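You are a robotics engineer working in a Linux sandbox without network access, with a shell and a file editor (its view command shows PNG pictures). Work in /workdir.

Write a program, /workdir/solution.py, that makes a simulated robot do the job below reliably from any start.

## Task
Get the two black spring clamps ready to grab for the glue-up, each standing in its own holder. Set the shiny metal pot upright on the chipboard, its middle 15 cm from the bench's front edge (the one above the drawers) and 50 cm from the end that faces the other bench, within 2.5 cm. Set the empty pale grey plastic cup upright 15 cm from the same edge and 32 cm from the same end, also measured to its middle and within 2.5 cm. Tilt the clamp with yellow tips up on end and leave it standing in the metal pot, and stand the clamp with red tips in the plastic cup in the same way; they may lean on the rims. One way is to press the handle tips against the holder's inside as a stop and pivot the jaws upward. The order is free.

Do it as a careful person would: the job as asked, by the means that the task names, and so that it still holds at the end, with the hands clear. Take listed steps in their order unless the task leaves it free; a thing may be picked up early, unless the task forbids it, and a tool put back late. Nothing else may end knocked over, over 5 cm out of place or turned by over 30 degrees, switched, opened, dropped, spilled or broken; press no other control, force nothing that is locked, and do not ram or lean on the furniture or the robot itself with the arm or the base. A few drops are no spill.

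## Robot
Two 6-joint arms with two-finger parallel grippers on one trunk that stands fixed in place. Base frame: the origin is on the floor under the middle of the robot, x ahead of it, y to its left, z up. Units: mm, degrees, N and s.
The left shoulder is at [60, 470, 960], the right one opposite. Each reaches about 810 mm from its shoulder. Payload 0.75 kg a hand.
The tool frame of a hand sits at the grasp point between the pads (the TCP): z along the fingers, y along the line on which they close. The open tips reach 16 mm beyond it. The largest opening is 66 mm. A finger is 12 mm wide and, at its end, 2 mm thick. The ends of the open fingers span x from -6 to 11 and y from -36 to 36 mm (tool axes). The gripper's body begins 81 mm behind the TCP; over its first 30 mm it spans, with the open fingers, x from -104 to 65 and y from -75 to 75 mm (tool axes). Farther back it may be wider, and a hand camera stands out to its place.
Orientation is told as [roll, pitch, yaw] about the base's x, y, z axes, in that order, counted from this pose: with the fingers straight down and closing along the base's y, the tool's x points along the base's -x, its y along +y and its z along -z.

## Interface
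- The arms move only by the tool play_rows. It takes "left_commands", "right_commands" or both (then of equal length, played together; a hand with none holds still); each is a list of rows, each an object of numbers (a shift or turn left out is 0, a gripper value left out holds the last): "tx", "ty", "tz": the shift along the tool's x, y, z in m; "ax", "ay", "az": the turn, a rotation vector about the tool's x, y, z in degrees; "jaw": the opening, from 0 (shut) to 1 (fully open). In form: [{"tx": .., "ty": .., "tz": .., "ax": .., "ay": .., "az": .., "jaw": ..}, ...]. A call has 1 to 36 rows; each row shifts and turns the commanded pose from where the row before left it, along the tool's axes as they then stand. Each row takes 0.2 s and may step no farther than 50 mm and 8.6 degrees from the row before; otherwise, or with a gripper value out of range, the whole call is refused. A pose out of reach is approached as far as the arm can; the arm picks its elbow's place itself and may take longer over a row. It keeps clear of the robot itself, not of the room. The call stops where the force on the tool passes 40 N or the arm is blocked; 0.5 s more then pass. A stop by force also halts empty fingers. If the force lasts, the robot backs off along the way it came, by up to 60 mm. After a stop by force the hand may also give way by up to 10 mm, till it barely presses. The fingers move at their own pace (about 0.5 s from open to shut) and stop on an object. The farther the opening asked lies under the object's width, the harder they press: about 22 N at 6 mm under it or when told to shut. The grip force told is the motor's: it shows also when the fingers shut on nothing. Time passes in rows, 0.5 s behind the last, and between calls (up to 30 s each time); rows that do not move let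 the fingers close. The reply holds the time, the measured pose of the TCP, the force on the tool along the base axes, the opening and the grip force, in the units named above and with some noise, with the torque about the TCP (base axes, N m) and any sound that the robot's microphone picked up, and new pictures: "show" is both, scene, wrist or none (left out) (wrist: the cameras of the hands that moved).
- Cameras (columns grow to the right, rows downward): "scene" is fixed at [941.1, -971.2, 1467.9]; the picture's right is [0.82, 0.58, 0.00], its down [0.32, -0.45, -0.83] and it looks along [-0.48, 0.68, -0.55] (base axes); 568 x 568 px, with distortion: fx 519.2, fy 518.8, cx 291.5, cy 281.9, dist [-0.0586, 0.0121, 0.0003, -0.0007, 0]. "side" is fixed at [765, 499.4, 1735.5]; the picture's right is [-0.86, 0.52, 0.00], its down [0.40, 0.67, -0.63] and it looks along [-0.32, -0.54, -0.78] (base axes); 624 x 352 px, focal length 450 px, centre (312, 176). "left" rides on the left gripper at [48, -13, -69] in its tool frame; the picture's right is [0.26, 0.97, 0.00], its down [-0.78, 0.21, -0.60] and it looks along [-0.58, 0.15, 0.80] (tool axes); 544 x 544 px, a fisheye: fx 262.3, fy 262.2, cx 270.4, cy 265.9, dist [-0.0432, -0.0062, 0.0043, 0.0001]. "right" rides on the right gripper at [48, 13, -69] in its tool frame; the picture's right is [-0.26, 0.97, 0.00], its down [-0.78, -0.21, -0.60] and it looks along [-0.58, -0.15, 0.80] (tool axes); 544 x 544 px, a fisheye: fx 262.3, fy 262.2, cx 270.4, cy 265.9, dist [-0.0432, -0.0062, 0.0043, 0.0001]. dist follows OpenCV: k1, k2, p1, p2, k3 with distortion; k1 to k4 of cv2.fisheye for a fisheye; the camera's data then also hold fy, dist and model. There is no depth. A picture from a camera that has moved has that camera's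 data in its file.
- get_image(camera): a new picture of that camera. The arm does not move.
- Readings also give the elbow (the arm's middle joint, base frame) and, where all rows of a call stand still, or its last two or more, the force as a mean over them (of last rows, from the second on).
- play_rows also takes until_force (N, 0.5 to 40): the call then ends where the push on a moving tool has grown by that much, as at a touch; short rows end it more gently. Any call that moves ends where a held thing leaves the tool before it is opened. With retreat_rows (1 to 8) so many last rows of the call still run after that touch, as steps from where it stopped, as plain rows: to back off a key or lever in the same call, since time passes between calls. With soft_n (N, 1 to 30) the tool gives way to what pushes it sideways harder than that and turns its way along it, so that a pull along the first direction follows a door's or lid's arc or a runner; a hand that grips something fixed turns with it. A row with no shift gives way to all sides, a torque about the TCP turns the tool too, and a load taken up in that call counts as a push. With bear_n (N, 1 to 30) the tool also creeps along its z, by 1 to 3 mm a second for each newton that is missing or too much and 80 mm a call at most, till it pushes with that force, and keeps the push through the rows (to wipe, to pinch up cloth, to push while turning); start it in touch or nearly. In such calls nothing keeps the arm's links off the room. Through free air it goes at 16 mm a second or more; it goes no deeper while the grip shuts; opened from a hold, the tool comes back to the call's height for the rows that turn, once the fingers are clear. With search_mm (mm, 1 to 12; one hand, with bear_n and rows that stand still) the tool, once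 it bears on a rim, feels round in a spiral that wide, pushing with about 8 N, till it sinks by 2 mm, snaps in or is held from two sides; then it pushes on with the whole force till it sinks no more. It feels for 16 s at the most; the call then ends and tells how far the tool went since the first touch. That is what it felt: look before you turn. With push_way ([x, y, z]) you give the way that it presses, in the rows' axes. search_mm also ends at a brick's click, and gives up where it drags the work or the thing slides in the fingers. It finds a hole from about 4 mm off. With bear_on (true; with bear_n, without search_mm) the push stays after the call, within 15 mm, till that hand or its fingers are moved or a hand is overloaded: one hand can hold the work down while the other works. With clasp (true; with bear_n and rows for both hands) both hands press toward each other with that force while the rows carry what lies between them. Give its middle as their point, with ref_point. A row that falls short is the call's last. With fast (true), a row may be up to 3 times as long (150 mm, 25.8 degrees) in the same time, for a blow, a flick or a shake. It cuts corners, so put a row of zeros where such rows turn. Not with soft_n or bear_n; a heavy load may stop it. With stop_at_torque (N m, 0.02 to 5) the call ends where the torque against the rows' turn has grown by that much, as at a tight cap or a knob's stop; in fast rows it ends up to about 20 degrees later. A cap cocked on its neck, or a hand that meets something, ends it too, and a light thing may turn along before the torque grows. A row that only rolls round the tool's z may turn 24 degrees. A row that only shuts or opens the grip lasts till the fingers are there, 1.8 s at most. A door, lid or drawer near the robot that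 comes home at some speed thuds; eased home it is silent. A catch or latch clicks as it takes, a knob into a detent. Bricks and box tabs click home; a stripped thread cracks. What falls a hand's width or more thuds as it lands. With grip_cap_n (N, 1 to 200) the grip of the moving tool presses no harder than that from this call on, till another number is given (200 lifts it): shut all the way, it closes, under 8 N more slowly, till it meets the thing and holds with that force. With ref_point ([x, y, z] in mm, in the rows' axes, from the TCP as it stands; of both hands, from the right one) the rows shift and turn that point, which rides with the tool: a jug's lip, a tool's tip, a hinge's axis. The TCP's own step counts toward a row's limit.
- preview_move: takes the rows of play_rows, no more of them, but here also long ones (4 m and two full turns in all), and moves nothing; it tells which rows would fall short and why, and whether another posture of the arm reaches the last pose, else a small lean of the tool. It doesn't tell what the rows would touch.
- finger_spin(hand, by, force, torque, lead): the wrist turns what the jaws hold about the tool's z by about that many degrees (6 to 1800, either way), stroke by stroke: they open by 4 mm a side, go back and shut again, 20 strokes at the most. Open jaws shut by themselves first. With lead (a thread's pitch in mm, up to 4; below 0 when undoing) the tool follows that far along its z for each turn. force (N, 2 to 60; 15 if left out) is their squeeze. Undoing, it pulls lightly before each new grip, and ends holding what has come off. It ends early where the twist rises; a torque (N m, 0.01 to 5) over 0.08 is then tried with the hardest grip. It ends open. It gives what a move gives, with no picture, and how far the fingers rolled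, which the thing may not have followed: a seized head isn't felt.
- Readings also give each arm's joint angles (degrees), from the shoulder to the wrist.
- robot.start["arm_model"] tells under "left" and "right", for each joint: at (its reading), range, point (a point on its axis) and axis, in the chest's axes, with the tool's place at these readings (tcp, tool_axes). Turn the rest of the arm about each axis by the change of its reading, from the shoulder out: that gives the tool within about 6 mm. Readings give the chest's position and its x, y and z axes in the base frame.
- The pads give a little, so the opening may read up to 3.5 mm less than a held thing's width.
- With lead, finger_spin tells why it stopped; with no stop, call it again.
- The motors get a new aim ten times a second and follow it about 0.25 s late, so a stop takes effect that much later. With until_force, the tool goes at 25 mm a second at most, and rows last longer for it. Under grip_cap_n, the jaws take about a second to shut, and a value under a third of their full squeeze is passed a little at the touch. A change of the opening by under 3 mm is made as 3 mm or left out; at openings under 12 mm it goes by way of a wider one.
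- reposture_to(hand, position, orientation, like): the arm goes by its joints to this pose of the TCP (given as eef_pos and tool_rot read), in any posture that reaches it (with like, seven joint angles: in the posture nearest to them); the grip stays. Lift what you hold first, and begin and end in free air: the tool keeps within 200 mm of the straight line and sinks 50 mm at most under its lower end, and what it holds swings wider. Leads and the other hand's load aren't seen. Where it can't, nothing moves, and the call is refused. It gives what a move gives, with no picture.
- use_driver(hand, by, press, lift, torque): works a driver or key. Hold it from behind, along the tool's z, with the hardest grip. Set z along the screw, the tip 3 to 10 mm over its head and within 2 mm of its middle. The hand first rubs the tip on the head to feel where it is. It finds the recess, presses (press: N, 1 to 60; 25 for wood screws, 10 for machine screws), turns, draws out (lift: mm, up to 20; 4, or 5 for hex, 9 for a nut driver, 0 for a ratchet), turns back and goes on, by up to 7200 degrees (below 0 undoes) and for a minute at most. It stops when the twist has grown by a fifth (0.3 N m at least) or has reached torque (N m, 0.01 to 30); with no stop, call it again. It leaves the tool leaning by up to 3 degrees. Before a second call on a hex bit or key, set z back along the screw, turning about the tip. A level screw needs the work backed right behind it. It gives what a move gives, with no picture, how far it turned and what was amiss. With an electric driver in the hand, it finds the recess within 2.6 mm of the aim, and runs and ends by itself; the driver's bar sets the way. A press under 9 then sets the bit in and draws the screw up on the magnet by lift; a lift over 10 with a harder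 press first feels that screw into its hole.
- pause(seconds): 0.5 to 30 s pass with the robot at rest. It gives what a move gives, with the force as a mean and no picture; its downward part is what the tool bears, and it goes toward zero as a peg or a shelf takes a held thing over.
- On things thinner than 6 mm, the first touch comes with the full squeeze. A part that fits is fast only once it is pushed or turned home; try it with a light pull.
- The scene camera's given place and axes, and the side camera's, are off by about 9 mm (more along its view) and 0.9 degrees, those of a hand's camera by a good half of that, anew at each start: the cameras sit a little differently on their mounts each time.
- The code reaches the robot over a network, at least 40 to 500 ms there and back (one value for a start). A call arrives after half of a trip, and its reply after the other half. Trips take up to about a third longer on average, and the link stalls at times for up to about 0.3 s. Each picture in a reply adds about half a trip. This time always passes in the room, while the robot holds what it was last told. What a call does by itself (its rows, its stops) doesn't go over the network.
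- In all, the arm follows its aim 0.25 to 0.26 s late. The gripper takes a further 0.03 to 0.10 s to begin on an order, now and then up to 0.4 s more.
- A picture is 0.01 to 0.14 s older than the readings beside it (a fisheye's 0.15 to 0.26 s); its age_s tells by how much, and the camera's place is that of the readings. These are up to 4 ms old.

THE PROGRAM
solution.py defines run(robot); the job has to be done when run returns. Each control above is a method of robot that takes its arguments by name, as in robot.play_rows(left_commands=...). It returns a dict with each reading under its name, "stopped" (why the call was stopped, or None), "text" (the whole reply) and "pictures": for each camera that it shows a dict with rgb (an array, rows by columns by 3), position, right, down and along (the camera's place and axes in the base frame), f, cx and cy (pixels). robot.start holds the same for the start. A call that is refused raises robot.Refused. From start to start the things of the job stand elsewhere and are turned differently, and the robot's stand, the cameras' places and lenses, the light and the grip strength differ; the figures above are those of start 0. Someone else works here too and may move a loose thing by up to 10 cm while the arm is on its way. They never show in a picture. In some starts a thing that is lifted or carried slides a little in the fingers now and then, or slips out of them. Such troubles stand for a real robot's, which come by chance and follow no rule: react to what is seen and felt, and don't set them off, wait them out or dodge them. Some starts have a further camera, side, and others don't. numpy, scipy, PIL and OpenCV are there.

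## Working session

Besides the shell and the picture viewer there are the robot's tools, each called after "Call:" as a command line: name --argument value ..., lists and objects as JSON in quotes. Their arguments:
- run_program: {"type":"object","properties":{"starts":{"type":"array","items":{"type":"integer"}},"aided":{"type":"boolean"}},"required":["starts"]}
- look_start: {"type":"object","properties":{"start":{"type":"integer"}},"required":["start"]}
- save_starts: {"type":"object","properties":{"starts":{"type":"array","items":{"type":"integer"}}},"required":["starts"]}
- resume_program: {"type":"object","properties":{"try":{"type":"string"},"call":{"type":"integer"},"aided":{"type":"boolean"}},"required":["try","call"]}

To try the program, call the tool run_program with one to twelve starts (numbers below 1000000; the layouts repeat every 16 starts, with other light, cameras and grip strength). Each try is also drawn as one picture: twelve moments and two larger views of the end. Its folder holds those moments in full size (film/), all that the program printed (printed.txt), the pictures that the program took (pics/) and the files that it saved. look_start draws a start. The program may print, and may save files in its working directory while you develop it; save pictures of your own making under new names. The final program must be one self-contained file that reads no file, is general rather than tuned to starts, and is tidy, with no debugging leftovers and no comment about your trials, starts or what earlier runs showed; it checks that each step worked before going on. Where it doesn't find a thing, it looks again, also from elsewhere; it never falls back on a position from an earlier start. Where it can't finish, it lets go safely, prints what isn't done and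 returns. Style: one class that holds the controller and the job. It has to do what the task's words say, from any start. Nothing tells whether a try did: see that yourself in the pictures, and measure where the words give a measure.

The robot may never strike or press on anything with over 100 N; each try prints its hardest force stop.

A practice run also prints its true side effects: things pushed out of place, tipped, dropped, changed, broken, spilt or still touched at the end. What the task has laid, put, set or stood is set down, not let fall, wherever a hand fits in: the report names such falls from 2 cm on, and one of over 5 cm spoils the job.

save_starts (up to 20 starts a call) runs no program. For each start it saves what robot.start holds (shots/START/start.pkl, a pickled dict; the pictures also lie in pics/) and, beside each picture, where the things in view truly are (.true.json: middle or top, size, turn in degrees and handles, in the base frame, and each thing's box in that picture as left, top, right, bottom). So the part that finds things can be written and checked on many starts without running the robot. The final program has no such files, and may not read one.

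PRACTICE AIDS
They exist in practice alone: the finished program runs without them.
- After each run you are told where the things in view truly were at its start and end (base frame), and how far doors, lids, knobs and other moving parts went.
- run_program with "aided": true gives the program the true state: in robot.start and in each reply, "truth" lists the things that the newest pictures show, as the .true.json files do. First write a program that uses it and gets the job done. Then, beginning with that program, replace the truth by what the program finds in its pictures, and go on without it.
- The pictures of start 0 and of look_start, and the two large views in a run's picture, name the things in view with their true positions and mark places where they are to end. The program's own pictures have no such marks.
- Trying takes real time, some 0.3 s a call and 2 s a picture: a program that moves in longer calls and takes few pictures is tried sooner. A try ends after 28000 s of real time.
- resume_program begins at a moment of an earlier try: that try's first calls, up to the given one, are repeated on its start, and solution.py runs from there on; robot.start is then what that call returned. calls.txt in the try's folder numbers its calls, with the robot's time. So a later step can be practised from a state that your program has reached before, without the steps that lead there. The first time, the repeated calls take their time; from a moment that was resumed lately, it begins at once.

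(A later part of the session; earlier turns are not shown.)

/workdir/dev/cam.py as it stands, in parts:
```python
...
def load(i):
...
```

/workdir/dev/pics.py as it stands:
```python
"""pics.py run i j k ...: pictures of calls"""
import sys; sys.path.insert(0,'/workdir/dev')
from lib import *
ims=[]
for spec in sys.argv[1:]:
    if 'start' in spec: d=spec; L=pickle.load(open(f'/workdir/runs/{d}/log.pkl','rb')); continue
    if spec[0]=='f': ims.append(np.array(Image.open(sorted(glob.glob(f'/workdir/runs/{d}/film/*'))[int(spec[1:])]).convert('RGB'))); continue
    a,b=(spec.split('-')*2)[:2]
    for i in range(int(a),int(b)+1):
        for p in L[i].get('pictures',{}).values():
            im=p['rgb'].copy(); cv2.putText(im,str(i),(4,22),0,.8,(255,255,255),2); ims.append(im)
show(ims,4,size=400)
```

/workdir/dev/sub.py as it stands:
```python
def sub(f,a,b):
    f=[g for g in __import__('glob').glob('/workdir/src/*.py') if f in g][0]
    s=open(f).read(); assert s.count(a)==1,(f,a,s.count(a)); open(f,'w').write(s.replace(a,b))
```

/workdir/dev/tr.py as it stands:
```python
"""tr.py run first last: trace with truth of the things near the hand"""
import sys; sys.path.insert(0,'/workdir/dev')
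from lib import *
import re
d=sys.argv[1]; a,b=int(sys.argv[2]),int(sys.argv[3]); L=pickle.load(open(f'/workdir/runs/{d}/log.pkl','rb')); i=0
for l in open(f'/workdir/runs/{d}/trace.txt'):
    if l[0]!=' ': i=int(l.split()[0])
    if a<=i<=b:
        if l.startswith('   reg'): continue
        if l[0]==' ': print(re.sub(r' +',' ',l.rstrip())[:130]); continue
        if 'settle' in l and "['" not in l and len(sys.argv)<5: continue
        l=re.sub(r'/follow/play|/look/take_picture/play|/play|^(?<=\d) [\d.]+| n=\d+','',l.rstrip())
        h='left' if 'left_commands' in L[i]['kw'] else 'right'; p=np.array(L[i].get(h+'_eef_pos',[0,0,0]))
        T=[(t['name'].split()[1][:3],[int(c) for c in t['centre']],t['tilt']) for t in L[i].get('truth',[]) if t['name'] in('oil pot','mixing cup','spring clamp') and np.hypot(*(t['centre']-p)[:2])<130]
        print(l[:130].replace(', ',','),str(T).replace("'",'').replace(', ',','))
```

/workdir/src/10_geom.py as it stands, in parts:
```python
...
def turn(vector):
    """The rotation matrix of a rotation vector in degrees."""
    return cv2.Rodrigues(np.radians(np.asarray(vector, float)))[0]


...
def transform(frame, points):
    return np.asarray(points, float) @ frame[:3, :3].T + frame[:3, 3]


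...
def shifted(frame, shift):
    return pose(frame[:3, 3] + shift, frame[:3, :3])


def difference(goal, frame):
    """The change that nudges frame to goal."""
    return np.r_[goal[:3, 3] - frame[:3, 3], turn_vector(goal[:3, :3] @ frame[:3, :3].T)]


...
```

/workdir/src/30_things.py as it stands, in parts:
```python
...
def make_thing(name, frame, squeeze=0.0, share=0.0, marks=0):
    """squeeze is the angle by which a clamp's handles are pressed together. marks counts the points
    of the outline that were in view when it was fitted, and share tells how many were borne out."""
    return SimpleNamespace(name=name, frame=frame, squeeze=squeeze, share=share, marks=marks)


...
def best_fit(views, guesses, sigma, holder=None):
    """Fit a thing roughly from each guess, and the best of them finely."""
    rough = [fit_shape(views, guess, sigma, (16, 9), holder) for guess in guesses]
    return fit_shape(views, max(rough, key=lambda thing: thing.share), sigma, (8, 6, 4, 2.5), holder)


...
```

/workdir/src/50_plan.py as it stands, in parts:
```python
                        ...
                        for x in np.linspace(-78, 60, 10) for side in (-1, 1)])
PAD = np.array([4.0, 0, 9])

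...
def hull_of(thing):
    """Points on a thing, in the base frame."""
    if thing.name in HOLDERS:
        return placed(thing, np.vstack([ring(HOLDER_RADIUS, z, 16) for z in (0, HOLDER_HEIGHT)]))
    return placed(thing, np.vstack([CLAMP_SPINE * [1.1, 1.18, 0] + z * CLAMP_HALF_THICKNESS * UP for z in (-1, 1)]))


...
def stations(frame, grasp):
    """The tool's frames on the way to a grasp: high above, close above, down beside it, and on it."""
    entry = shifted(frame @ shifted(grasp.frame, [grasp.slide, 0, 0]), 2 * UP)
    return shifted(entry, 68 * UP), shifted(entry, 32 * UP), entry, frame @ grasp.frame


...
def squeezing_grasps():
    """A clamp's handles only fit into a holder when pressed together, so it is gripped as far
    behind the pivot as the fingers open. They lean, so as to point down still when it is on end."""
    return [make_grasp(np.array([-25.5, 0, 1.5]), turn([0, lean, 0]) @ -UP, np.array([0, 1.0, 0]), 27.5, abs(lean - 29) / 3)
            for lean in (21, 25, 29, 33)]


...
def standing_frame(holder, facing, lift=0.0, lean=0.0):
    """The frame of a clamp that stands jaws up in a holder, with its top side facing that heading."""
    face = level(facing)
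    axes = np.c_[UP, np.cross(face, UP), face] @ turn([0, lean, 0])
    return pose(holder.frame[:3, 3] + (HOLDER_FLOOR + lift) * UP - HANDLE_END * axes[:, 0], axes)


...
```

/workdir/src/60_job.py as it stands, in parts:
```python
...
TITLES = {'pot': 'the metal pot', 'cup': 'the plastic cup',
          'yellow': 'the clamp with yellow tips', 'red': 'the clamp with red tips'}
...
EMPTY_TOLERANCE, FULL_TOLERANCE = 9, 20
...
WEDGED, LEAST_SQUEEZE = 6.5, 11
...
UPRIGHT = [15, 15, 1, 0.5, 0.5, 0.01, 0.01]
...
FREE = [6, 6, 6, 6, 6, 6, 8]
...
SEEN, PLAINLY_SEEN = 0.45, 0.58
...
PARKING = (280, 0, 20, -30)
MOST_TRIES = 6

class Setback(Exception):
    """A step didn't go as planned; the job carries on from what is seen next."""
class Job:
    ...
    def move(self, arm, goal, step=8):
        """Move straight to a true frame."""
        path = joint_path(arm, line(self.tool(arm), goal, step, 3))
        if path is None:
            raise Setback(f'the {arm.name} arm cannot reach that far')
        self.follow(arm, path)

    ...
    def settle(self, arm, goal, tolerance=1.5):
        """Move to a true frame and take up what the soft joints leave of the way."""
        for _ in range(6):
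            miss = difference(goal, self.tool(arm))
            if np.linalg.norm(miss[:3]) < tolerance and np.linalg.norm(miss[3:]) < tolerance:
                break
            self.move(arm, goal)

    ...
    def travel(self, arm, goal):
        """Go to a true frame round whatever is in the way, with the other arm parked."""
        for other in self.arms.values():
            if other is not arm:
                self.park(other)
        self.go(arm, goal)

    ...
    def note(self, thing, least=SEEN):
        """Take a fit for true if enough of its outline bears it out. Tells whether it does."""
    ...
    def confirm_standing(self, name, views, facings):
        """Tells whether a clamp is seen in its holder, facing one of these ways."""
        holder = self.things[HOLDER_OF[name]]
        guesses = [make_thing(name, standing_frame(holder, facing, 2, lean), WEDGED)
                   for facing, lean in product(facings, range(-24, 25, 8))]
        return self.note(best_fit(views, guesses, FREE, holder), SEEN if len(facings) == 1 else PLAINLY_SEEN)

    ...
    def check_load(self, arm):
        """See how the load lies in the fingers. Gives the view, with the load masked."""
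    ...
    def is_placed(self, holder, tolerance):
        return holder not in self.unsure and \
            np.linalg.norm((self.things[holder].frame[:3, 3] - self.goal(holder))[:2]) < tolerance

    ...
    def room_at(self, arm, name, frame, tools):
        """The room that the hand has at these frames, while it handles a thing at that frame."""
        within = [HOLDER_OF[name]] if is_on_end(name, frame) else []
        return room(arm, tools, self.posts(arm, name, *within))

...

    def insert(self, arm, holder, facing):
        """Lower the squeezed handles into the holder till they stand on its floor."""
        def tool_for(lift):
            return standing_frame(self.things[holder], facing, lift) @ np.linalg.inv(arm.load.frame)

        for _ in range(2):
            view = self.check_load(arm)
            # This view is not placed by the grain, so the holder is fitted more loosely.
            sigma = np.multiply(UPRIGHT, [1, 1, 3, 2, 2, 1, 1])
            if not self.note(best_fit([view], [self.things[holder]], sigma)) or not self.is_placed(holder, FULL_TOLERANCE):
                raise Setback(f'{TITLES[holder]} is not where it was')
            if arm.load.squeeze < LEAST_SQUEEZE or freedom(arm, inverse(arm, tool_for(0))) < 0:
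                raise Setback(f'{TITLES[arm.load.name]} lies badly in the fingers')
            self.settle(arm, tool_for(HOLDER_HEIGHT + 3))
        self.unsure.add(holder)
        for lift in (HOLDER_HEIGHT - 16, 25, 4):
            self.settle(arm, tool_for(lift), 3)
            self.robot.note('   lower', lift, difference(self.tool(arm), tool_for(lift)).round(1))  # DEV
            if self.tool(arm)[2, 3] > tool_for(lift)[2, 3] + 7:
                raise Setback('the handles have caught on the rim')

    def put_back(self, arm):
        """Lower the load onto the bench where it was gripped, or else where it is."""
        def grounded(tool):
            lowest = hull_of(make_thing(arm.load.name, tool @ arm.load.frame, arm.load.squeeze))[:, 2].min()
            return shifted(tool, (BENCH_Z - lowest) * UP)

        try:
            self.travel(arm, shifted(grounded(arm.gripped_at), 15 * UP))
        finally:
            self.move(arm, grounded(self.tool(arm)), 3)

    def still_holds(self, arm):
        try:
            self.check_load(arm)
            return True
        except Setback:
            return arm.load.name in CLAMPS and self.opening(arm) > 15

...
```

View /tmp/a.png

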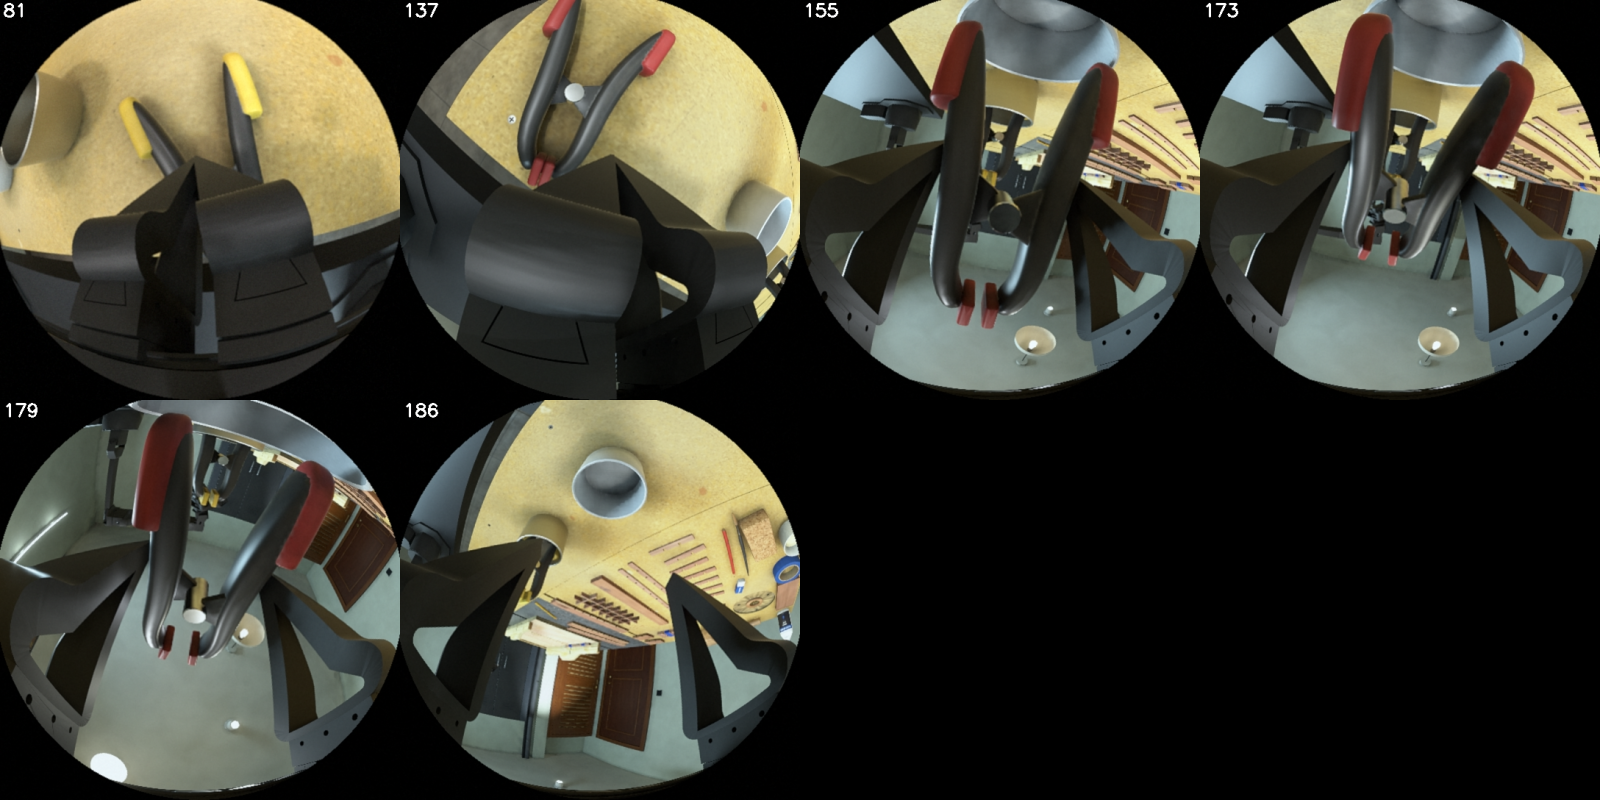

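```bash
cd /workdir; export OMP_NUM_THREADS=1 OPENBLAS_NUM_THREADS=1; python dev/tr.py 016_start30 61 69 all; echo; python dev/tr.py 016_start38 108 117 all; grep -h "^   load" runs/016_*/trace.txt | grep -E "yellow|red" | awk '{ if ($(NF-3)>5) print }' | sed -E 's/ +/ /g' | awk 'NR%3==1' | cut -c1-100; python dev/pics.py 016_start30 63-69 016_start38 111-117
```

```text
61 131.2 pick/settle/move r [286.6,-300.4,882.2] F=[9.9,9.9,-4.2] w=66.1 [(cla,[311,-307,873],2)]
62 132.1 pick/locate r [286.2,-300.9,882.0] F=[10.5,8.7,-2.6] w=66.1 [(cla,[311,-307,873],2)]
 fit yellow [ 293.2 -294. 872.5] 89 -0.0 0.76 384
63 134.1 pick/settle/move r [309.9,-289.7,878.4] F=[-10.9,-9.1,2.4] w=66.1 [(cla,[314,-307,873],2)]
64 135.8 stand_clamp/pick/set_jaws r [311.4,-289.8,878.2] F=[-9.1,-10.0,-0.1] w=52.8 [(cla,[313,-306,873],2)]
65 136.7 pick/check_load r [311.5,-289.6,878.3] F=[-8.4,-9.0,-0.2] w=52.8 [(cla,[313,-306,873],2)]
 load yellow [ 0. -2. 0.4 -1.2 0.6 -0.5] [-26.6 0.1 1. ] 21.5 0.73 402 33.1
66 143.1 stand_clamp/travel/go r [348.8,-62.5,1009.2] F=[2.5,1.0,4.9] w=52.4 [(pot,[341,-50,890],0),(cla,[325,-37,1012],67)]
67 144.0 insert/check_load r [348.6,-62.5,1008.8] F=[2.1,0.9,4.9] w=52.4 [(pot,[341,-50,890],0),(cla,[324,-37,1012],67)]
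 load yellow [ 3.5 13.4 -2.1 -22.2 7. 5. ] [-28.3 0.3 3.9] 22.1 0.75 383 32.7
 fit pot [340.6 -53.5 857.2] 90 -0.0 0.98 54
68 146.5 insert/settle/move r [353.3,-71.6,988.6] F=[3.3,1.5,5.5] w=52.4 [(pot,[341,-50,890],0),(cla,[324,-44,997],90)]
69 147.4 insert/settle/move r [352.8,-72.3,988.2] F=[6.9,8.1,-9.3] w=52.4 [(pot,[341,-50,890],0),(cla,[323,-45,997],90)]

108 226.3 pick/settle/move r [412.1,-229.4,880.5] F=[19.7,9.3,-3.2] w=66.0 [(cla,[419,-207,873],2)]
109 227.3 pick/settle/move r [410.4,-229.4,880.4] F=[18.3,9.0,-4.3] w=66.0 [(cla,[418,-207,873],2)]
110 228.5 pick/settle/move r [409.9,-229.8,881.0] F=[-1.4,-0.4,-8.2] w=66.0 [(cla,[417,-207,873],2)]
111 229.6 pick/settle/move r [411.1,-229.3,882.6] F=[-4.6,-0.9,-7.2] w=66.0 [(cla,[418,-207,875],2)]
112 231.3 stand_clamp/pick/set_jaws r [411.9,-229.2,883.7] F=[0.5,0.4,-0.5] w=53.4 [(cla,[420,-209,875],3)]
113 232.4 pick/check_load r [412.0,-229.2,884.1] F=[0.9,0.3,0.0] w=53.0 [(cla,[421,-209,876],3)]
 load yellow [ 2.3 1.2 2.4 -0.2 2. 0.2] [-27.3 -0. -0.6] 21.4 0.82 410 24.2
114 239.5 stand_clamp/travel/go r [444.6,-110.1,995.0] F=[2.4,0.1,3.6] w=53.0 [(pot,[438,-99,890],0),(cla,[417,-106,997],72)]
115 240.6 insert/check_load r [444.6,-109.9,994.2] F=[1.7,0.5,3.7] w=53.0 [(pot,[438,-99,890],0),(cla,[417,-106,996],72)]
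 load yellow [ -4.9 9.6 -1.1 -15.1 -7.1 5.7] [-28.3 0.5 2. ] 21.0 0.58 400 24.3
 fit pot [439.7 -98.6 860. ] 90 -0.0 1.0 93
116 243.2 insert/settle/move r [449.6,-111.7,988.9] F=[1.5,2.3,4.2] w=52.7 [(pot,[438,-99,890],0),(cla,[422,-107,994],90)]
117 244.3 insert/settle/move r [447.7,-113.5,985.3] F=[13.3,6.2,-4.8] w=52.7 [(pot,[438,-99,890],0),(cla,[420,-109,990],90)]
 load yellow [ 0. -2. 0.4 -1.2 0.6 -0.5] [-26.6 0.1 1. ] 21.5 0.73 402 33.1
 load red [-1.2 -0.4 0.3 1.6 0.6 -0.4] [-26.8 0.1 0.6] 22.2 0.71 397 32.9
 load yellow [-2. -1.5 0.3 -0.1 -0.9 -2.1] [-26.5 -0.2 -2.1] 22.7 0.7 448 32.1
 load red [ 0.1 0.7 -0.5 1.7 -1.3 -1.8] [-22.4 -0.1 1.4] 19.5 0.82 377 31.4
 load yellow [ 4.3 1.9 0.6 1. -0.6 0.4] [-22.7 -0.1 2.4] 14.6 0.73 418 20.2
 load yellow [ 0. -0. 0. -0.1 0. -0.1] [-27.1 -0. -0.2] 16.6 0.79 423 19.4
 load red [-0.1 -1.1 0.1 -0.5 -0.8 -0.4] [-26.1 -0.1 0.4] 16.3 0.71 456 19.4
 load red [ 2. -0.5 0.5 -1.5 -1.4 -0.1] [-25.9 -0.2 1. ] 16.4 0.73 461 19.2
 load red [-0. -0. -0. -0. 0. 0.1] [-28.2 0.2 8. ] 15.7 0.68 412 18.7
 load red [-0. 0. -0. 0. -0. -0.] [-26.2 0.3 0.1] 14.5 0.76 455 19.8
 load yellow [ 0. -0.1 -0.2 0.2 0.1 -0.1] [-26.1 0.3 -0.1] 13.0 0.77 434 19.5
 load red [-0. -0. -0.1 -0. -0. 0. ] [-24.1 0.2 1.2] 16.2 0.88 455 20.6
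 load yellow [-0.5 0.7 -0.3 -1.3 -0.9 -0.3] [-28.1 -0.4 3.8] 22.6 0.72 400 31.4
 load red [-0. -0. 0.1 0. -0. -0. ] [-28.5 0.3 -3.8] 22.6 0.74 421 31.6
 load yellow [-0. -0.1 0.3 -0.3 0. 0.5] [-27.3 -0.2 0.3] 18.4 0.76 422 21.0
 load red [-0. 0. -0.2 -0.1 -0.1 0. ] [-25.6 -0.4 -1.5] 16.9 0.67 454 21.0
 load yellow [-0. -0. 0. 0. 0. 0.] [-27.6 -0.1 -0.2] 18.3 0.74 448 19.7
 load red [-0. 0. 0. 0. 0.1 -0.1] [-25.8 0.7 0.5] 14.7 0.87 429 21.1
 load yellow [-0.6 -0.4 -0.4 -0.3 -0.6 -4.3] [-28. -0.2 1.7] 22.1 0.75 396 24.5
 load red [-0. 0.1 -0. 0. -0. -0.1] [-28.1 0. -0.3] 21.1 0.74 399 24.8
```

View /tmp/a.png

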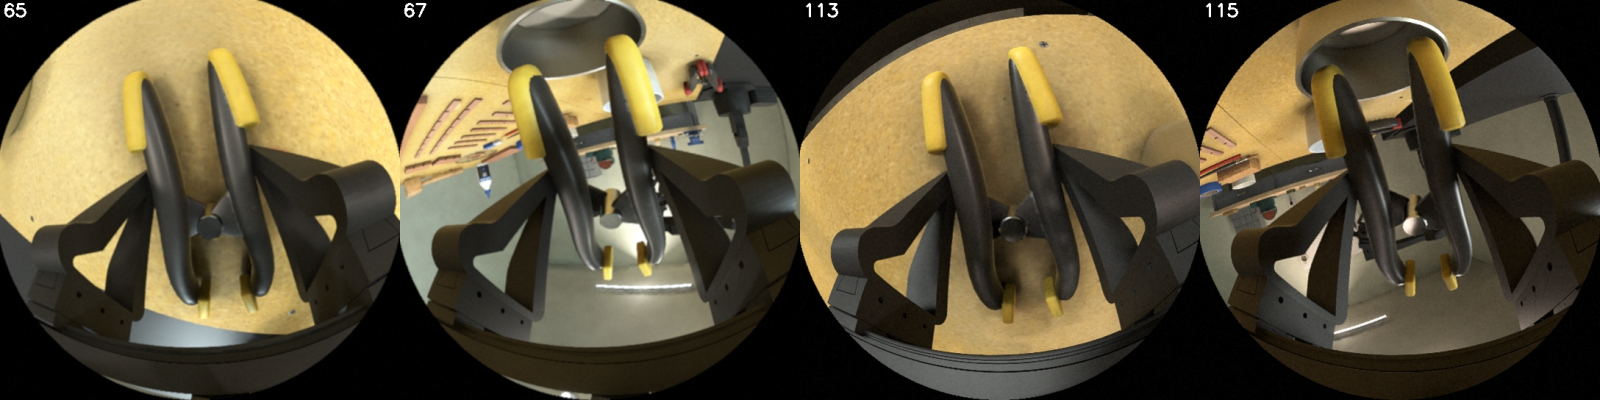

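```bash
cd /workdir; python - <<'E'
import sys; sys.path.insert(0,'dev')
from sub import sub
sub('50_',"np.array([-25.5, 0, 1.5]), turn([0, lean, 0]) @ -UP, np.array([0, 1.0, 0]), 27.5,","np.array([-26.0, 0, -0.5]), turn([0, lean, 0]) @ -UP, np.array([0, 1.0, 0]), 28,")
sub('50_',"[grasp.slide, 0, 0]), 2 * UP)","[grasp.slide, 0, 0]), 3 * UP)")
sub('50_',"shifted(entry, 68 * UP), shifted(entry, 32 * UP)","shifted(entry, 68 * UP), shifted(entry, 32 * UP)")
sub('50_',"PAD = np.array([4.0, 0, 9])","# In the tool's frame: the middle of the pads, and the fingers' edge that comes nearest to a rim.\nPAD, HEEL = np.array([4.0, 0, 9]), np.array([17.0, 0, -15])")
f='/workdir/src/60_job.py'; s=open(f).read()
a=s.index("    def insert(self"); b=s.index("    def still_holds")
s=s[:a]+'''    def insert(self, arm, holder, facing):
        """Lower the squeezed handles into the holder till they stand on its floor."""
        def tool_for(lift):
            return standing_frame(self.things[holder], facing, lift) @ np.linalg.inv(arm.load.frame)

        name = arm.load.name
        for first in (True, False):
            # A view with a load is not placed by the grain, so the holder is fitted more loosely.
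            seen = best_fit([self.check_load(arm)], [self.things[holder]], np.multiply(UPRIGHT, [1, 1, 3, 2, 2, 1, 1]))
            if (first or seen.marks > 40) and not (self.note(seen) and self.is_placed(holder, FULL_TOLERANCE)):
                raise Setback(f'{TITLES[holder]} is not where it was')
            lowest = max(4, BENCH_Z + HOLDER_HEIGHT + 4 - transform(tool_for(0), HEEL)[2])
            if arm.load.squeeze < LEAST_SQUEEZE or lowest > 16 or \\
                    self.room_at(arm, name, tool_for(0) @ arm.load.frame, [tool_for(lowest)]) < 0:
                raise Setback(f'{TITLES[name]} has slid in the fingers')
            self.settle(arm, tool_for(HOLDER_HEIGHT + 3))
        self.unsure.add(holder)
        for lift in (HOLDER_HEIGHT - 16, 27, lowest):
            self.settle(arm, tool_for(lift), 3)
            self.robot.note('   lower', lift, difference(self.tool(arm), tool_for(lift)).round(1))  # DEV
            if self.tool(arm)[2, 3] > tool_for(lift)[2, 3] + 8:
                raise Setback('the handles have caught on the rim')

    def put_back(self, arm):
        """Lower the load onto the bench: as it was found, if the hand can, or else where it is."""
        def grounded(tool):
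            lowest = hull_of(make_thing(name, tool @ arm.load.frame, arm.load.squeeze))[:, 2].min()
            return shifted(tool, (BENCH_Z - 2 - lowest) * UP)

        name = arm.load.name
        found = self.things[name].frame
        tool = found @ np.linalg.inv(arm.load.frame)
        try:
            self.travel(arm, shifted(grounded(tool if self.room_at(arm, name, found, [tool]) > 0 else arm.gripped_at), 17 * UP))
        finally:
            self.move(arm, grounded(self.tool(arm)), 3)

'''+s[b:]
s=s.replace("""        return self.note(best_fit(views, guesses, FREE, holder), SEEN if len(facings) == 1 else PLAINLY_SEEN)""",
"""        clamp = best_fit(views, guesses, FREE, holder)
        clamp.share *= abs(clamp.squeeze - WEDGED) < 8
        return self.note(clamp, SEEN if len(facings) == 1 else PLAINLY_SEEN)""")
s=s.replace("MOST_TRIES = 6","MOST_TRIES = 10")
open(f,'w').write(s)
E
```

```text
(no output)
```

Call:
run_program --starts '[33,39,40,41,42,43,44,45,46,47]' --aided true

```text
start 33: the program ran to its end; ended at 333 s after 168 calls; force stops 0; side effects: none; picture: runs/017_start33/film.png
truly, at the start (base frame, mm): oil pot middle [466.0, -272.0, 890.0], turned -27.0 degrees; chipboard outfeed top [385.0, -155.0, 860.0], turned 90.0 degrees; mixing cup middle [487.0, 316.0, 890.0], turned 23.0 degrees; spring clamp middle [295.0, -270.0, 873.0], turned -170.0 degrees; spring clamp middle [303.0, 278.0, 872.0], turned -164.0 degrees; short lattice strip middle [572.0, 63.0, 862.0], turned 89.0 degrees; pencil middle [616.0, -495.0, 864.0], turned 152.0 degrees; short lattice strip middle [613.0, 73.0, 862.0], turned 94.0 degrees
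truly, at the end (base frame, mm): oil pot middle [387.0, -99.0, 890.0], turned 4.0 degrees; chipboard outfeed top [385.0, -155.0, 860.0], turned 90.0 degrees; mixing cup middle [390.0, 82.0, 890.0], turned -12.0 degrees; spring clamp middle [366.0, -93.0, 940.0], turned 150.0 degrees; spring clamp middle [411.0, 89.0, 940.0], turned 68.0 degrees; pencil middle [616.0, -495.0, 864.0], turned 152.0 degrees; glue dish middle [660.0, 335.0, 879.0], turned 90.0 degrees; short lattice strip middle [626.0, -260.0, 867.0], turned 90.0 degrees; sanding block middle [630.0, 245.0, 875.0], turned -174.0 degrees; short lattice strip middle [661.0, -260.0, 867.0], turned 90.0 degrees
survey
place_holder pot
place_holder cup
stand_clamp yellow
stand_clamp red
Setback: the clamp with red tips has slid in the fingers.
look_for red
stand_clamp red
look_for pot
Both clamps stand in their holders.

start 39: the program ran to its end; ended at 273 s after 132 calls; force stops 0; side effects: none; picture: runs/017_start39/film.png
truly, at the start (base frame, mm): oil pot middle [428.0, -235.0, 890.0], turned -109.0 degrees; chipboard outfeed top [385.0, -155.0, 860.0], turned 90.0 degrees; mixing cup middle [466.0, 313.0, 890.0], turned -125.0 degrees; spring clamp middle [286.0, -155.0, 873.0], turned 82.0 degrees; spring clamp middle [298.0, 294.0, 872.0], turned 122.0 degrees; short lattice strip middle [572.0, 63.0, 862.0], turned 88.0 degrees; short lattice strip middle [613.0, 73.0, 862.0], turned 94.0 degrees
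truly, at the end (base frame, mm): oil pot middle [389.0, -100.0, 890.0], turned -83.0 degrees; chipboard outfeed top [385.0, -155.0, 860.0], turned 90.0 degrees; mixing cup middle [389.0, 78.0, 890.0], turned -153.0 degrees; spring clamp middle [371.0, -112.0, 941.0], turned -105.0 degrees; spring clamp middle [395.0, 99.0, 940.0], turned 122.0 degrees; pencil middle [616.0, -496.0, 864.0], turned 152.0 degrees; glue dish middle [660.0, 335.0, 879.0], turned 90.0 degrees; short lattice strip middle [626.0, -260.0, 867.0], turned 90.0 degrees; sanding block middle [630.0, 245.0, 875.0], turned -174.0 degrees; short lattice strip middle [661.0, -260.0, 867.0], turned 90.0 degrees
survey
place_holder cup
shift_clamp yellow
place_holder pot
stand_clamp yellow
stand_clamp red
look_for pot
Both clamps stand in their holders.

start 40: the program ran to its end; ended at 291 s after 125 calls; force stops 0; side effects: none; picture: runs/017_start40/film.png
truly, at the start (base frame, mm): oil pot middle [510.0, -381.0, 890.0], turned 156.0 degrees; chipboard outfeed top [435.0, -205.0, 860.0], turned 90.0 degrees; mixing cup middle [484.0, 235.0, 890.0], turned -116.0 degrees; spring clamp middle [379.0, -376.0, 873.0], turned -91.0 degrees; spring clamp middle [348.0, 172.0, 872.0], turned 90.0 degrees; short lattice strip middle [622.0, 13.0, 862.0], turned 88.0 degrees
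truly, at the end (base frame, mm): oil pot middle [443.0, -140.0, 890.0], turned -163.0 degrees; chipboard outfeed top [435.0, -205.0, 860.0], turned 90.0 degrees; mixing cup middle [441.0, 33.0, 890.0], turned -148.0 degrees; spring clamp middle [441.0, -118.0, 940.0], turned 110.0 degrees; spring clamp middle [445.0, 54.0, 941.0], turned 100.0 degrees; pencil middle [666.0, -546.0, 864.0], turned 152.0 degrees; short lattice strip middle [676.0, -310.0, 867.0], turned 90.0 degrees
survey
place_holder pot
place_holder cup
stand_clamp yellow
stand_clamp red
look_for pot
Both clamps stand in their holders.

start 41: the program ran to its end; ended at 285 s after 137 calls; force stops 0; side effects: none; picture: runs/017_start41/film.png
truly, at the start (base frame, mm): oil pot middle [444.0, -238.0, 890.0], turned -178.0 degrees; chipboard outfeed top [385.0, -205.0, 860.0], turned 90.0 degrees; mixing cup middle [460.0, 231.0, 890.0], turned -157.0 degrees; spring clamp middle [370.0, -356.0, 873.0], turned -35.0 degrees; spring clamp middle [324.0, 237.0, 872.0], turned -95.0 degrees; short lattice strip middle [572.0, 13.0, 862.0], turned 88.0 degrees; short lattice strip middle [613.0, 23.0, 862.0], turned 94.0 degrees; pencil middle [616.0, -546.0, 864.0], turned 152.0 degrees; sanding block middle [630.0, 195.0, 875.0], turned -174.0 degrees
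truly, at the end (base frame, mm): oil pot middle [390.0, -147.0, 890.0], turned -175.0 degrees; chipboard outfeed top [385.0, -205.0, 860.0], turned 90.0 degrees; mixing cup middle [387.0, 31.0, 890.0], turned 177.0 degrees; spring clamp middle [370.0, -157.0, 940.0], turned -107.0 degrees; spring clamp middle [408.0, 30.0, 940.0], turned 47.0 degrees; pencil middle [616.0, -546.0, 864.0], turned 152.0 degrees; short lattice strip middle [626.0, -310.0, 867.0], turned 90.0 degrees; short lattice strip middle [661.0, -310.0, 867.0], turned 90.0 degrees; glue dish middle [660.0, 285.0, 879.0], turned 90.0 degrees; short lattice strip middle [695.0, -310.0, 867.0], turned 90.0 degrees; sanding block middle [630.0, 195.0, 875.0], turned -174.0 degrees
truly, parts that move: top bench drawer slides from 0 (shut) to 380 (open) mm: 0 at the start, 0 to 0 on the way, 0 at the end
survey
place_holder pot
place_holder cup
stand_clamp yellow
stand_clamp red
look_for pot
look_for yellow
Both clamps stand in their holders.

start 42: the program ran to its end; ended at 741 s after 273 calls; force stops 2, the hardest at 40 N; side effects: spring clamp is still touched; spring clamp/arm is still touched; spring clamp was dropped, not set down; picture: runs/017_start42/film.png
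truly, at the start (base frame, mm): oil pot middle [401.0, -184.0, 890.0], turned -100.0 degrees; chipboard outfeed top [335.0, -155.0, 860.0], turned 90.0 degrees; mixing cup middle [388.0, 299.0, 890.0], turned 8.0 degrees; spring clamp middle [260.0, -364.0, 873.0], turned -142.0 degrees; spring clamp middle [238.0, 251.0, 872.0], turned -74.0 degrees; short lattice strip middle [522.0, 63.0, 862.0], turned 88.0 degrees; short lattice strip middle [563.0, 73.0, 862.0], turned 94.0 degrees; sanding block middle [580.0, 245.0, 875.0], turned -174.0 degrees; glue brush middle [615.0, 200.0, 865.0], turned 178.0 degrees; pencil middle [621.0, 165.0, 864.0], turned 174.0 degrees; short lattice strip middle [604.0, 64.0, 862.0], turned 94.0 degrees; glue dish middle [610.0, 335.0, 879.0], turned 90.0 degrees; short lattice strip middle [645.0, 70.0, 862.0], turned 91.0 degrees; short lattice strip middle [576.0, -260.0, 867.0], turned 90.0 degrees; short lattice strip middle [611.0, -260.0, 867.0], turned 90.0 degrees
truly, at the end (base frame, mm): oil pot middle [342.0, -100.0, 890.0], turned -95.0 degrees; chipboard outfeed top [335.0, -155.0, 860.0], turned 90.0 degrees; mixing cup middle [341.0, 80.0, 890.0], turned -18.0 degrees; spring clamp middle [333.0, -80.0, 950.0], turned 134.0 degrees; spring clamp middle [193.0, 350.0, 871.0], turned -54.0 degrees; pencil middle [566.0, -496.0, 864.0], turned 152.0 degrees; glue dish middle [610.0, 335.0, 879.0], turned 90.0 degrees; short lattice strip middle [576.0, -260.0, 867.0], turned 90.0 degrees; sanding block middle [580.0, 245.0, 875.0], turned -174.0 degrees; short lattice strip middle [611.0, -260.0, 867.0], turned 90.0 degrees; glue brush middle [615.0, 200.0, 865.0], turned 178.0 degrees; short lattice strip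 middle [645.0, -260.0, 867.0], turned 90.0 degrees; scorched stile middle [705.0, -365.0, 866.0], turned 92.0 degrees; long lattice strip middle [680.0, -277.0, 867.0], turned 180.0 degrees; short lattice strip middle [680.0, -260.0, 867.0], turned 90.0 degrees
truly, parts that move: top bench drawer slides from 0 (shut) to 380 (open) mm: 0 at the start, 0 to 0 on the way, 0 at the end
survey
place_holder pot
place_holder cup
stand_clamp yellow
stand_clamp yellow
Setback: the right arm stopped short (stopped in row 4 (right hand): the force on the tool passed its limit at 40 N (the readings are from after the stop); the commanded pose is now the measured one).
stand_clamp yellow
Setback: the right arm stopped short (stopped in row 4 (right hand): the force on the tool passed its limit at 40 N (the readings are from after the stop); the commanded pose is now the measured one).
stand_clamp yellow
look_for yellow
look_for yellow
look_for yellow
stand_clamp red
Setback: the clamp with red tips has slid in the fingers.
look_for red
stand_clamp red
Setback: the clamp with red tips has slid in the fingers.
look_for red
look_for red
look_for red
look_for red
look_for red
look_for red
look_for red
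look_for red
look_for red
look_for red
Not done: the clamp with red tips is not seen standing in the plastic cup.

start 43: the program ran to its end; ended at 243 s after 115 calls; force stops 0; side effects: none; picture: runs/017_start43/film.png
truly, at the start (base frame, mm): oil pot middle [455.0, -296.0, 890.0], turned -18.0 degrees; chipboard outfeed top [385.0, -155.0, 860.0], turned 90.0 degrees; mixing cup middle [493.0, 170.0, 890.0], turned 93.0 degrees; spring clamp middle [303.0, -335.0, 873.0], turned 156.0 degrees; spring clamp middle [311.0, 261.0, 872.0], turned 11.0 degrees; short lattice strip middle [572.0, 63.0, 862.0], turned 88.0 degrees; short lattice strip middle [613.0, 73.0, 862.0], turned 94.0 degrees; short lattice strip middle [626.0, -260.0, 867.0], turned 90.0 degrees; short lattice strip middle [654.0, 64.0, 862.0], turned 94.0 degrees; short lattice strip middle [661.0, -260.0, 867.0], turned 90.0 degrees
truly, at the end (base frame, mm): oil pot middle [390.0, -97.0, 890.0], turned 17.0 degrees; chipboard outfeed top [385.0, -155.0, 860.0], turned 90.0 degrees; mixing cup middle [388.0, 80.0, 890.0], turned 93.0 degrees; spring clamp middle [368.0, -107.0, 940.0], turned -107.0 degrees; spring clamp middle [411.0, 79.0, 940.0], turned 46.0 degrees; pencil middle [616.0, -496.0, 864.0], turned 152.0 degrees; glue dish middle [660.0, 335.0, 879.0], turned 90.0 degrees; short lattice strip middle [626.0, -260.0, 867.0], turned 90.0 degrees; sanding block middle [630.0, 245.0, 875.0], turned -174.0 degrees; short lattice strip middle [661.0, -260.0, 867.0], turned 90.0 degrees
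truly, parts that move: top bench drawer slides from 0 (shut) to 380 (open) mm: 0 at the start, 0 to 0 on the way, 0 at the end
survey
place_holder pot
place_holder cup
stand_clamp yellow
stand_clamp red
look_for pot
Both clamps stand in their holders.

start 44: the program ran to its end; ended at 242 s after 114 calls; force stops 0; side effects: none; picture: runs/017_start44/film.png
truly, at the start (base frame, mm): oil pot middle [465.0, -144.0, 890.0], turned -173.0 degrees; chipboard outfeed top [385.0, -155.0, 860.0], turned 90.0 degrees; mixing cup middle [481.0, 56.0, 890.0], turned 47.0 degrees; spring clamp middle [296.0, -284.0, 873.0], turned 134.0 degrees; spring clamp middle [344.0, 338.0, 872.0], turned -17.0 degrees; short lattice strip middle [572.0, 63.0, 862.0], turned 89.0 degrees; short lattice strip middle [613.0, 73.0, 862.0], turned 94.0 degrees; sanding block middle [630.0, 245.0, 875.0], turned -174.0 degrees
truly, at the end (base frame, mm): oil pot middle [390.0, -96.0, 890.0], turned -172.0 degrees; chipboard outfeed top [385.0, -155.0, 860.0], turned 90.0 degrees; mixing cup middle [388.0, 80.0, 890.0], turned 51.0 degrees; spring clamp middle [368.0, -97.0, 941.0], turned -168.0 degrees; spring clamp middle [407.0, 69.0, 940.0], turned -6.0 degrees; pencil middle [616.0, -495.0, 864.0], turned 152.0 degrees; short lattice strip middle [626.0, -260.0, 867.0], turned 90.0 degrees; glue dish middle [660.0, 335.0, 879.0], turned 90.0 degrees; sanding block middle [630.0, 245.0, 875.0], turned -174.0 degrees; short lattice strip middle [661.0, -260.0, 867.0], turned 90.0 degrees; short lattice strip middle [696.0, -260.0, 867.0], turned 90.0 degrees
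survey
place_holder pot
place_holder cup
Setback: the plastic cup is not where it was.
place_holder cup
stand_clamp yellow
stand_clamp red
look_for pot
Both clamps stand in their holders.

start 45: the program ran to its end; ended at 257 s after 125 calls; force stops 0; side effects: none; picture: runs/017_start45/film.png
truly, at the start (base frame, mm): oil pot middle [428.0, -169.0, 890.0], turned 40.0 degrees; chipboard outfeed top [385.0, -105.0, 860.0], turned 90.0 degrees; mixing cup middle [490.0, 263.0, 890.0], turned 82.0 degrees; spring clamp middle [348.0, -285.0, 873.0], turned 166.0 degrees; spring clamp middle [301.0, 264.0, 872.0], turned 179.0 degrees; short lattice strip middle [572.0, 113.0, 862.0], turned 88.0 degrees; short lattice strip middle [613.0, 123.0, 862.0], turned 94.0 degrees; sanding block middle [630.0, 295.0, 875.0], turned -174.0 degrees; glue brush middle [665.0, 250.0, 865.0], turned 178.0 degrees; short lattice strip middle [654.0, 114.0, 862.0], turned 94.0 degrees; pencil middle [671.0, 215.0, 864.0], turned 174.0 degrees; short lattice strip middle [626.0, -210.0, 867.0], turned 90.0 degrees
truly, at the end (base frame, mm): oil pot middle [386.0, -46.0, 890.0], turned 44.0 degrees; chipboard outfeed top [385.0, -105.0, 860.0], turned 90.0 degrees; mixing cup middle [391.0, 133.0, 890.0], turned 56.0 degrees; spring clamp middle [366.0, -52.0, 940.0], turned -153.0 degrees; spring clamp middle [412.0, 138.0, 940.0], turned 51.0 degrees; pencil middle [616.0, -446.0, 864.0], turned 152.0 degrees; glue dish middle [660.0, 385.0, 879.0], turned 90.0 degrees; sanding block middle [630.0, 295.0, 875.0], turned -174.0 degrees; glue brush middle [665.0, 250.0, 865.0], turned 178.0 degrees; short lattice strip middle [626.0, -210.0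, 867.0], turned 90.0 degrees
survey
place_holder pot
place_holder cup
stand_clamp yellow
Setback: the clamp with yellow tips is not where it was.
stand_clamp yellow
stand_clamp yellow
stand_clamp red
look_for pot
Both clamps stand in their holders.

start 46: the program ran to its end; ended at 348 s after 146 calls; force stops 0; side effects: none; picture: runs/017_start46/film.png
truly, at the start (base frame, mm): oil pot middle [385.0, -146.0, 890.0], turned -114.0 degrees; chipboard outfeed top [335.0, -105.0, 860.0], turned 90.0 degrees; mixing cup middle [443.0, 377.0, 890.0], turned -119.0 degrees; spring clamp middle [311.0, -307.0, 873.0], turned -150.0 degrees; spring clamp middle [229.0, 221.0, 872.0], turned -80.0 degrees; short lattice strip middle [522.0, 113.0, 862.0], turned 88.0 degrees; short lattice strip middle [563.0, 123.0, 862.0], turned 94.0 degrees; sanding block middle [580.0, 295.0, 875.0], turned -174.0 degrees; short lattice strip middle [604.0, 114.0, 862.0], turned 94.0 degrees; glue brush middle [615.0, 250.0, 865.0], turned 178.0 degrees; pencil middle [621.0, 215.0, 864.0], turned 174.0 degrees; short lattice strip middle [576.0, -210.0, 867.0], turned 90.0 degrees; short lattice strip middle [645.0, 120.0, 862.0], turned 91.0 degrees; short lattice strip middle [611.0, -210.0, 867.0], turned 90.0 degrees; glue dish middle [610.0, 385.0, 879.0], turned 90.0 degrees; long lattice strip middle [654.0, 12.0, 862.0], turned -178.0 degrees
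truly, at the end (base frame, mm): oil pot middle [341.0, -48.0, 890.0], turned -111.0 degrees; chipboard outfeed top [335.0, -105.0, 860.0], turned 90.0 degrees; mixing cup middle [344.0, 133.0, 890.0], turned -144.0 degrees; spring clamp middle [318.0, -46.0, 943.0], turned -154.0 degrees; spring clamp middle [338.0, 154.0, 940.0], turned 132.0 degrees; pencil middle [566.0, -446.0, 864.0], turned 152.0 degrees; glue dish middle [610.0, 385.0, 879.0], turned 90.0 degrees; sanding block middle [580.0, 295.0, 875.0], turned -174.0 degrees; glue brush middle [615.0, 250.0, 865.0], turned 178.0 degrees; short lattice strip middle [576.0, -210.0, 867.0], turned 90.0 degrees; pencil middle [621.0, 215.0, 864.0], turned 174.0 degrees; short lattice strip middle [611.0, -210.0, 867.0], turned 90.0 degrees; scorched stile middle [705.0, -315.0, 866.0], turned 92.0 degrees
truly, parts that move: top bench drawer slides from 0 (shut) to 380 (open) mm: 0 at the start, 0 to 0 on the way, 0 at the end
survey
look_for red
place_holder pot
Setback: the metal pot is not where it was.
place_holder pot
place_holder cup
stand_clamp yellow
stand_clamp red
Setback: the clamp with red tips is not properly in the hand.
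look_for red
stand_clamp red
Setback: the plastic cup is not where it was.
look_for cup
look_for red
stand_clamp red
look_for pot
Both clamps stand in their holders.

start 47: the program ran to its end; ended at 289 s after 134 calls; force stops 0; side effects: none; picture: runs/017_start47/film.png
truly, at the start (base frame, mm): oil pot middle [454.0, -276.0, 890.0], turned -24.0 degrees; chipboard outfeed top [385.0, -155.0, 860.0], turned 90.0 degrees; mixing cup middle [472.0, 332.0, 890.0], turned 165.0 degrees; spring clamp middle [304.0, -366.0, 873.0], turned -135.0 degrees; spring clamp middle [310.0, 209.0, 872.0], turned -19.0 degrees; short lattice strip middle [626.0, -260.0, 867.0], turned 90.0 degrees; short lattice strip middle [572.0, 63.0, 862.0], turned 88.0 degrees; short lattice strip middle [661.0, -260.0, 867.0], turned 90.0 degrees; short lattice strip middle [613.0, 73.0, 862.0], turned 94.0 degrees
truly, at the end (base frame, mm): oil pot middle [391.0, -105.0, 890.0], turned 6.0 degrees; chipboard outfeed top [385.0, -155.0, 860.0], turned 90.0 degrees; mixing cup middle [389.0, 83.0, 890.0], turned 140.0 degrees; spring clamp middle [360.0, -91.0, 935.0], turned -174.0 degrees; spring clamp middle [408.0, 73.0, 941.0], turned 2.0 degrees; pencil middle [616.0, -496.0, 864.0], turned 152.0 degrees; glue dish middle [660.0, 335.0, 879.0], turned 90.0 degrees; short lattice strip middle [626.0, -260.0, 867.0], turned 90.0 degrees; sanding block middle [630.0, 245.0, 875.0], turned -174.0 degrees; short lattice strip middle [661.0, -260.0, 867.0], turned 90.0 degrees
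survey
place_holder pot
place_holder cup
Setback: the plastic cup is not properly in the hand.
look_for cup
stand_clamp yellow
stand_clamp red
stand_clamp red
look_for pot
Both clamps stand in their holders.
```

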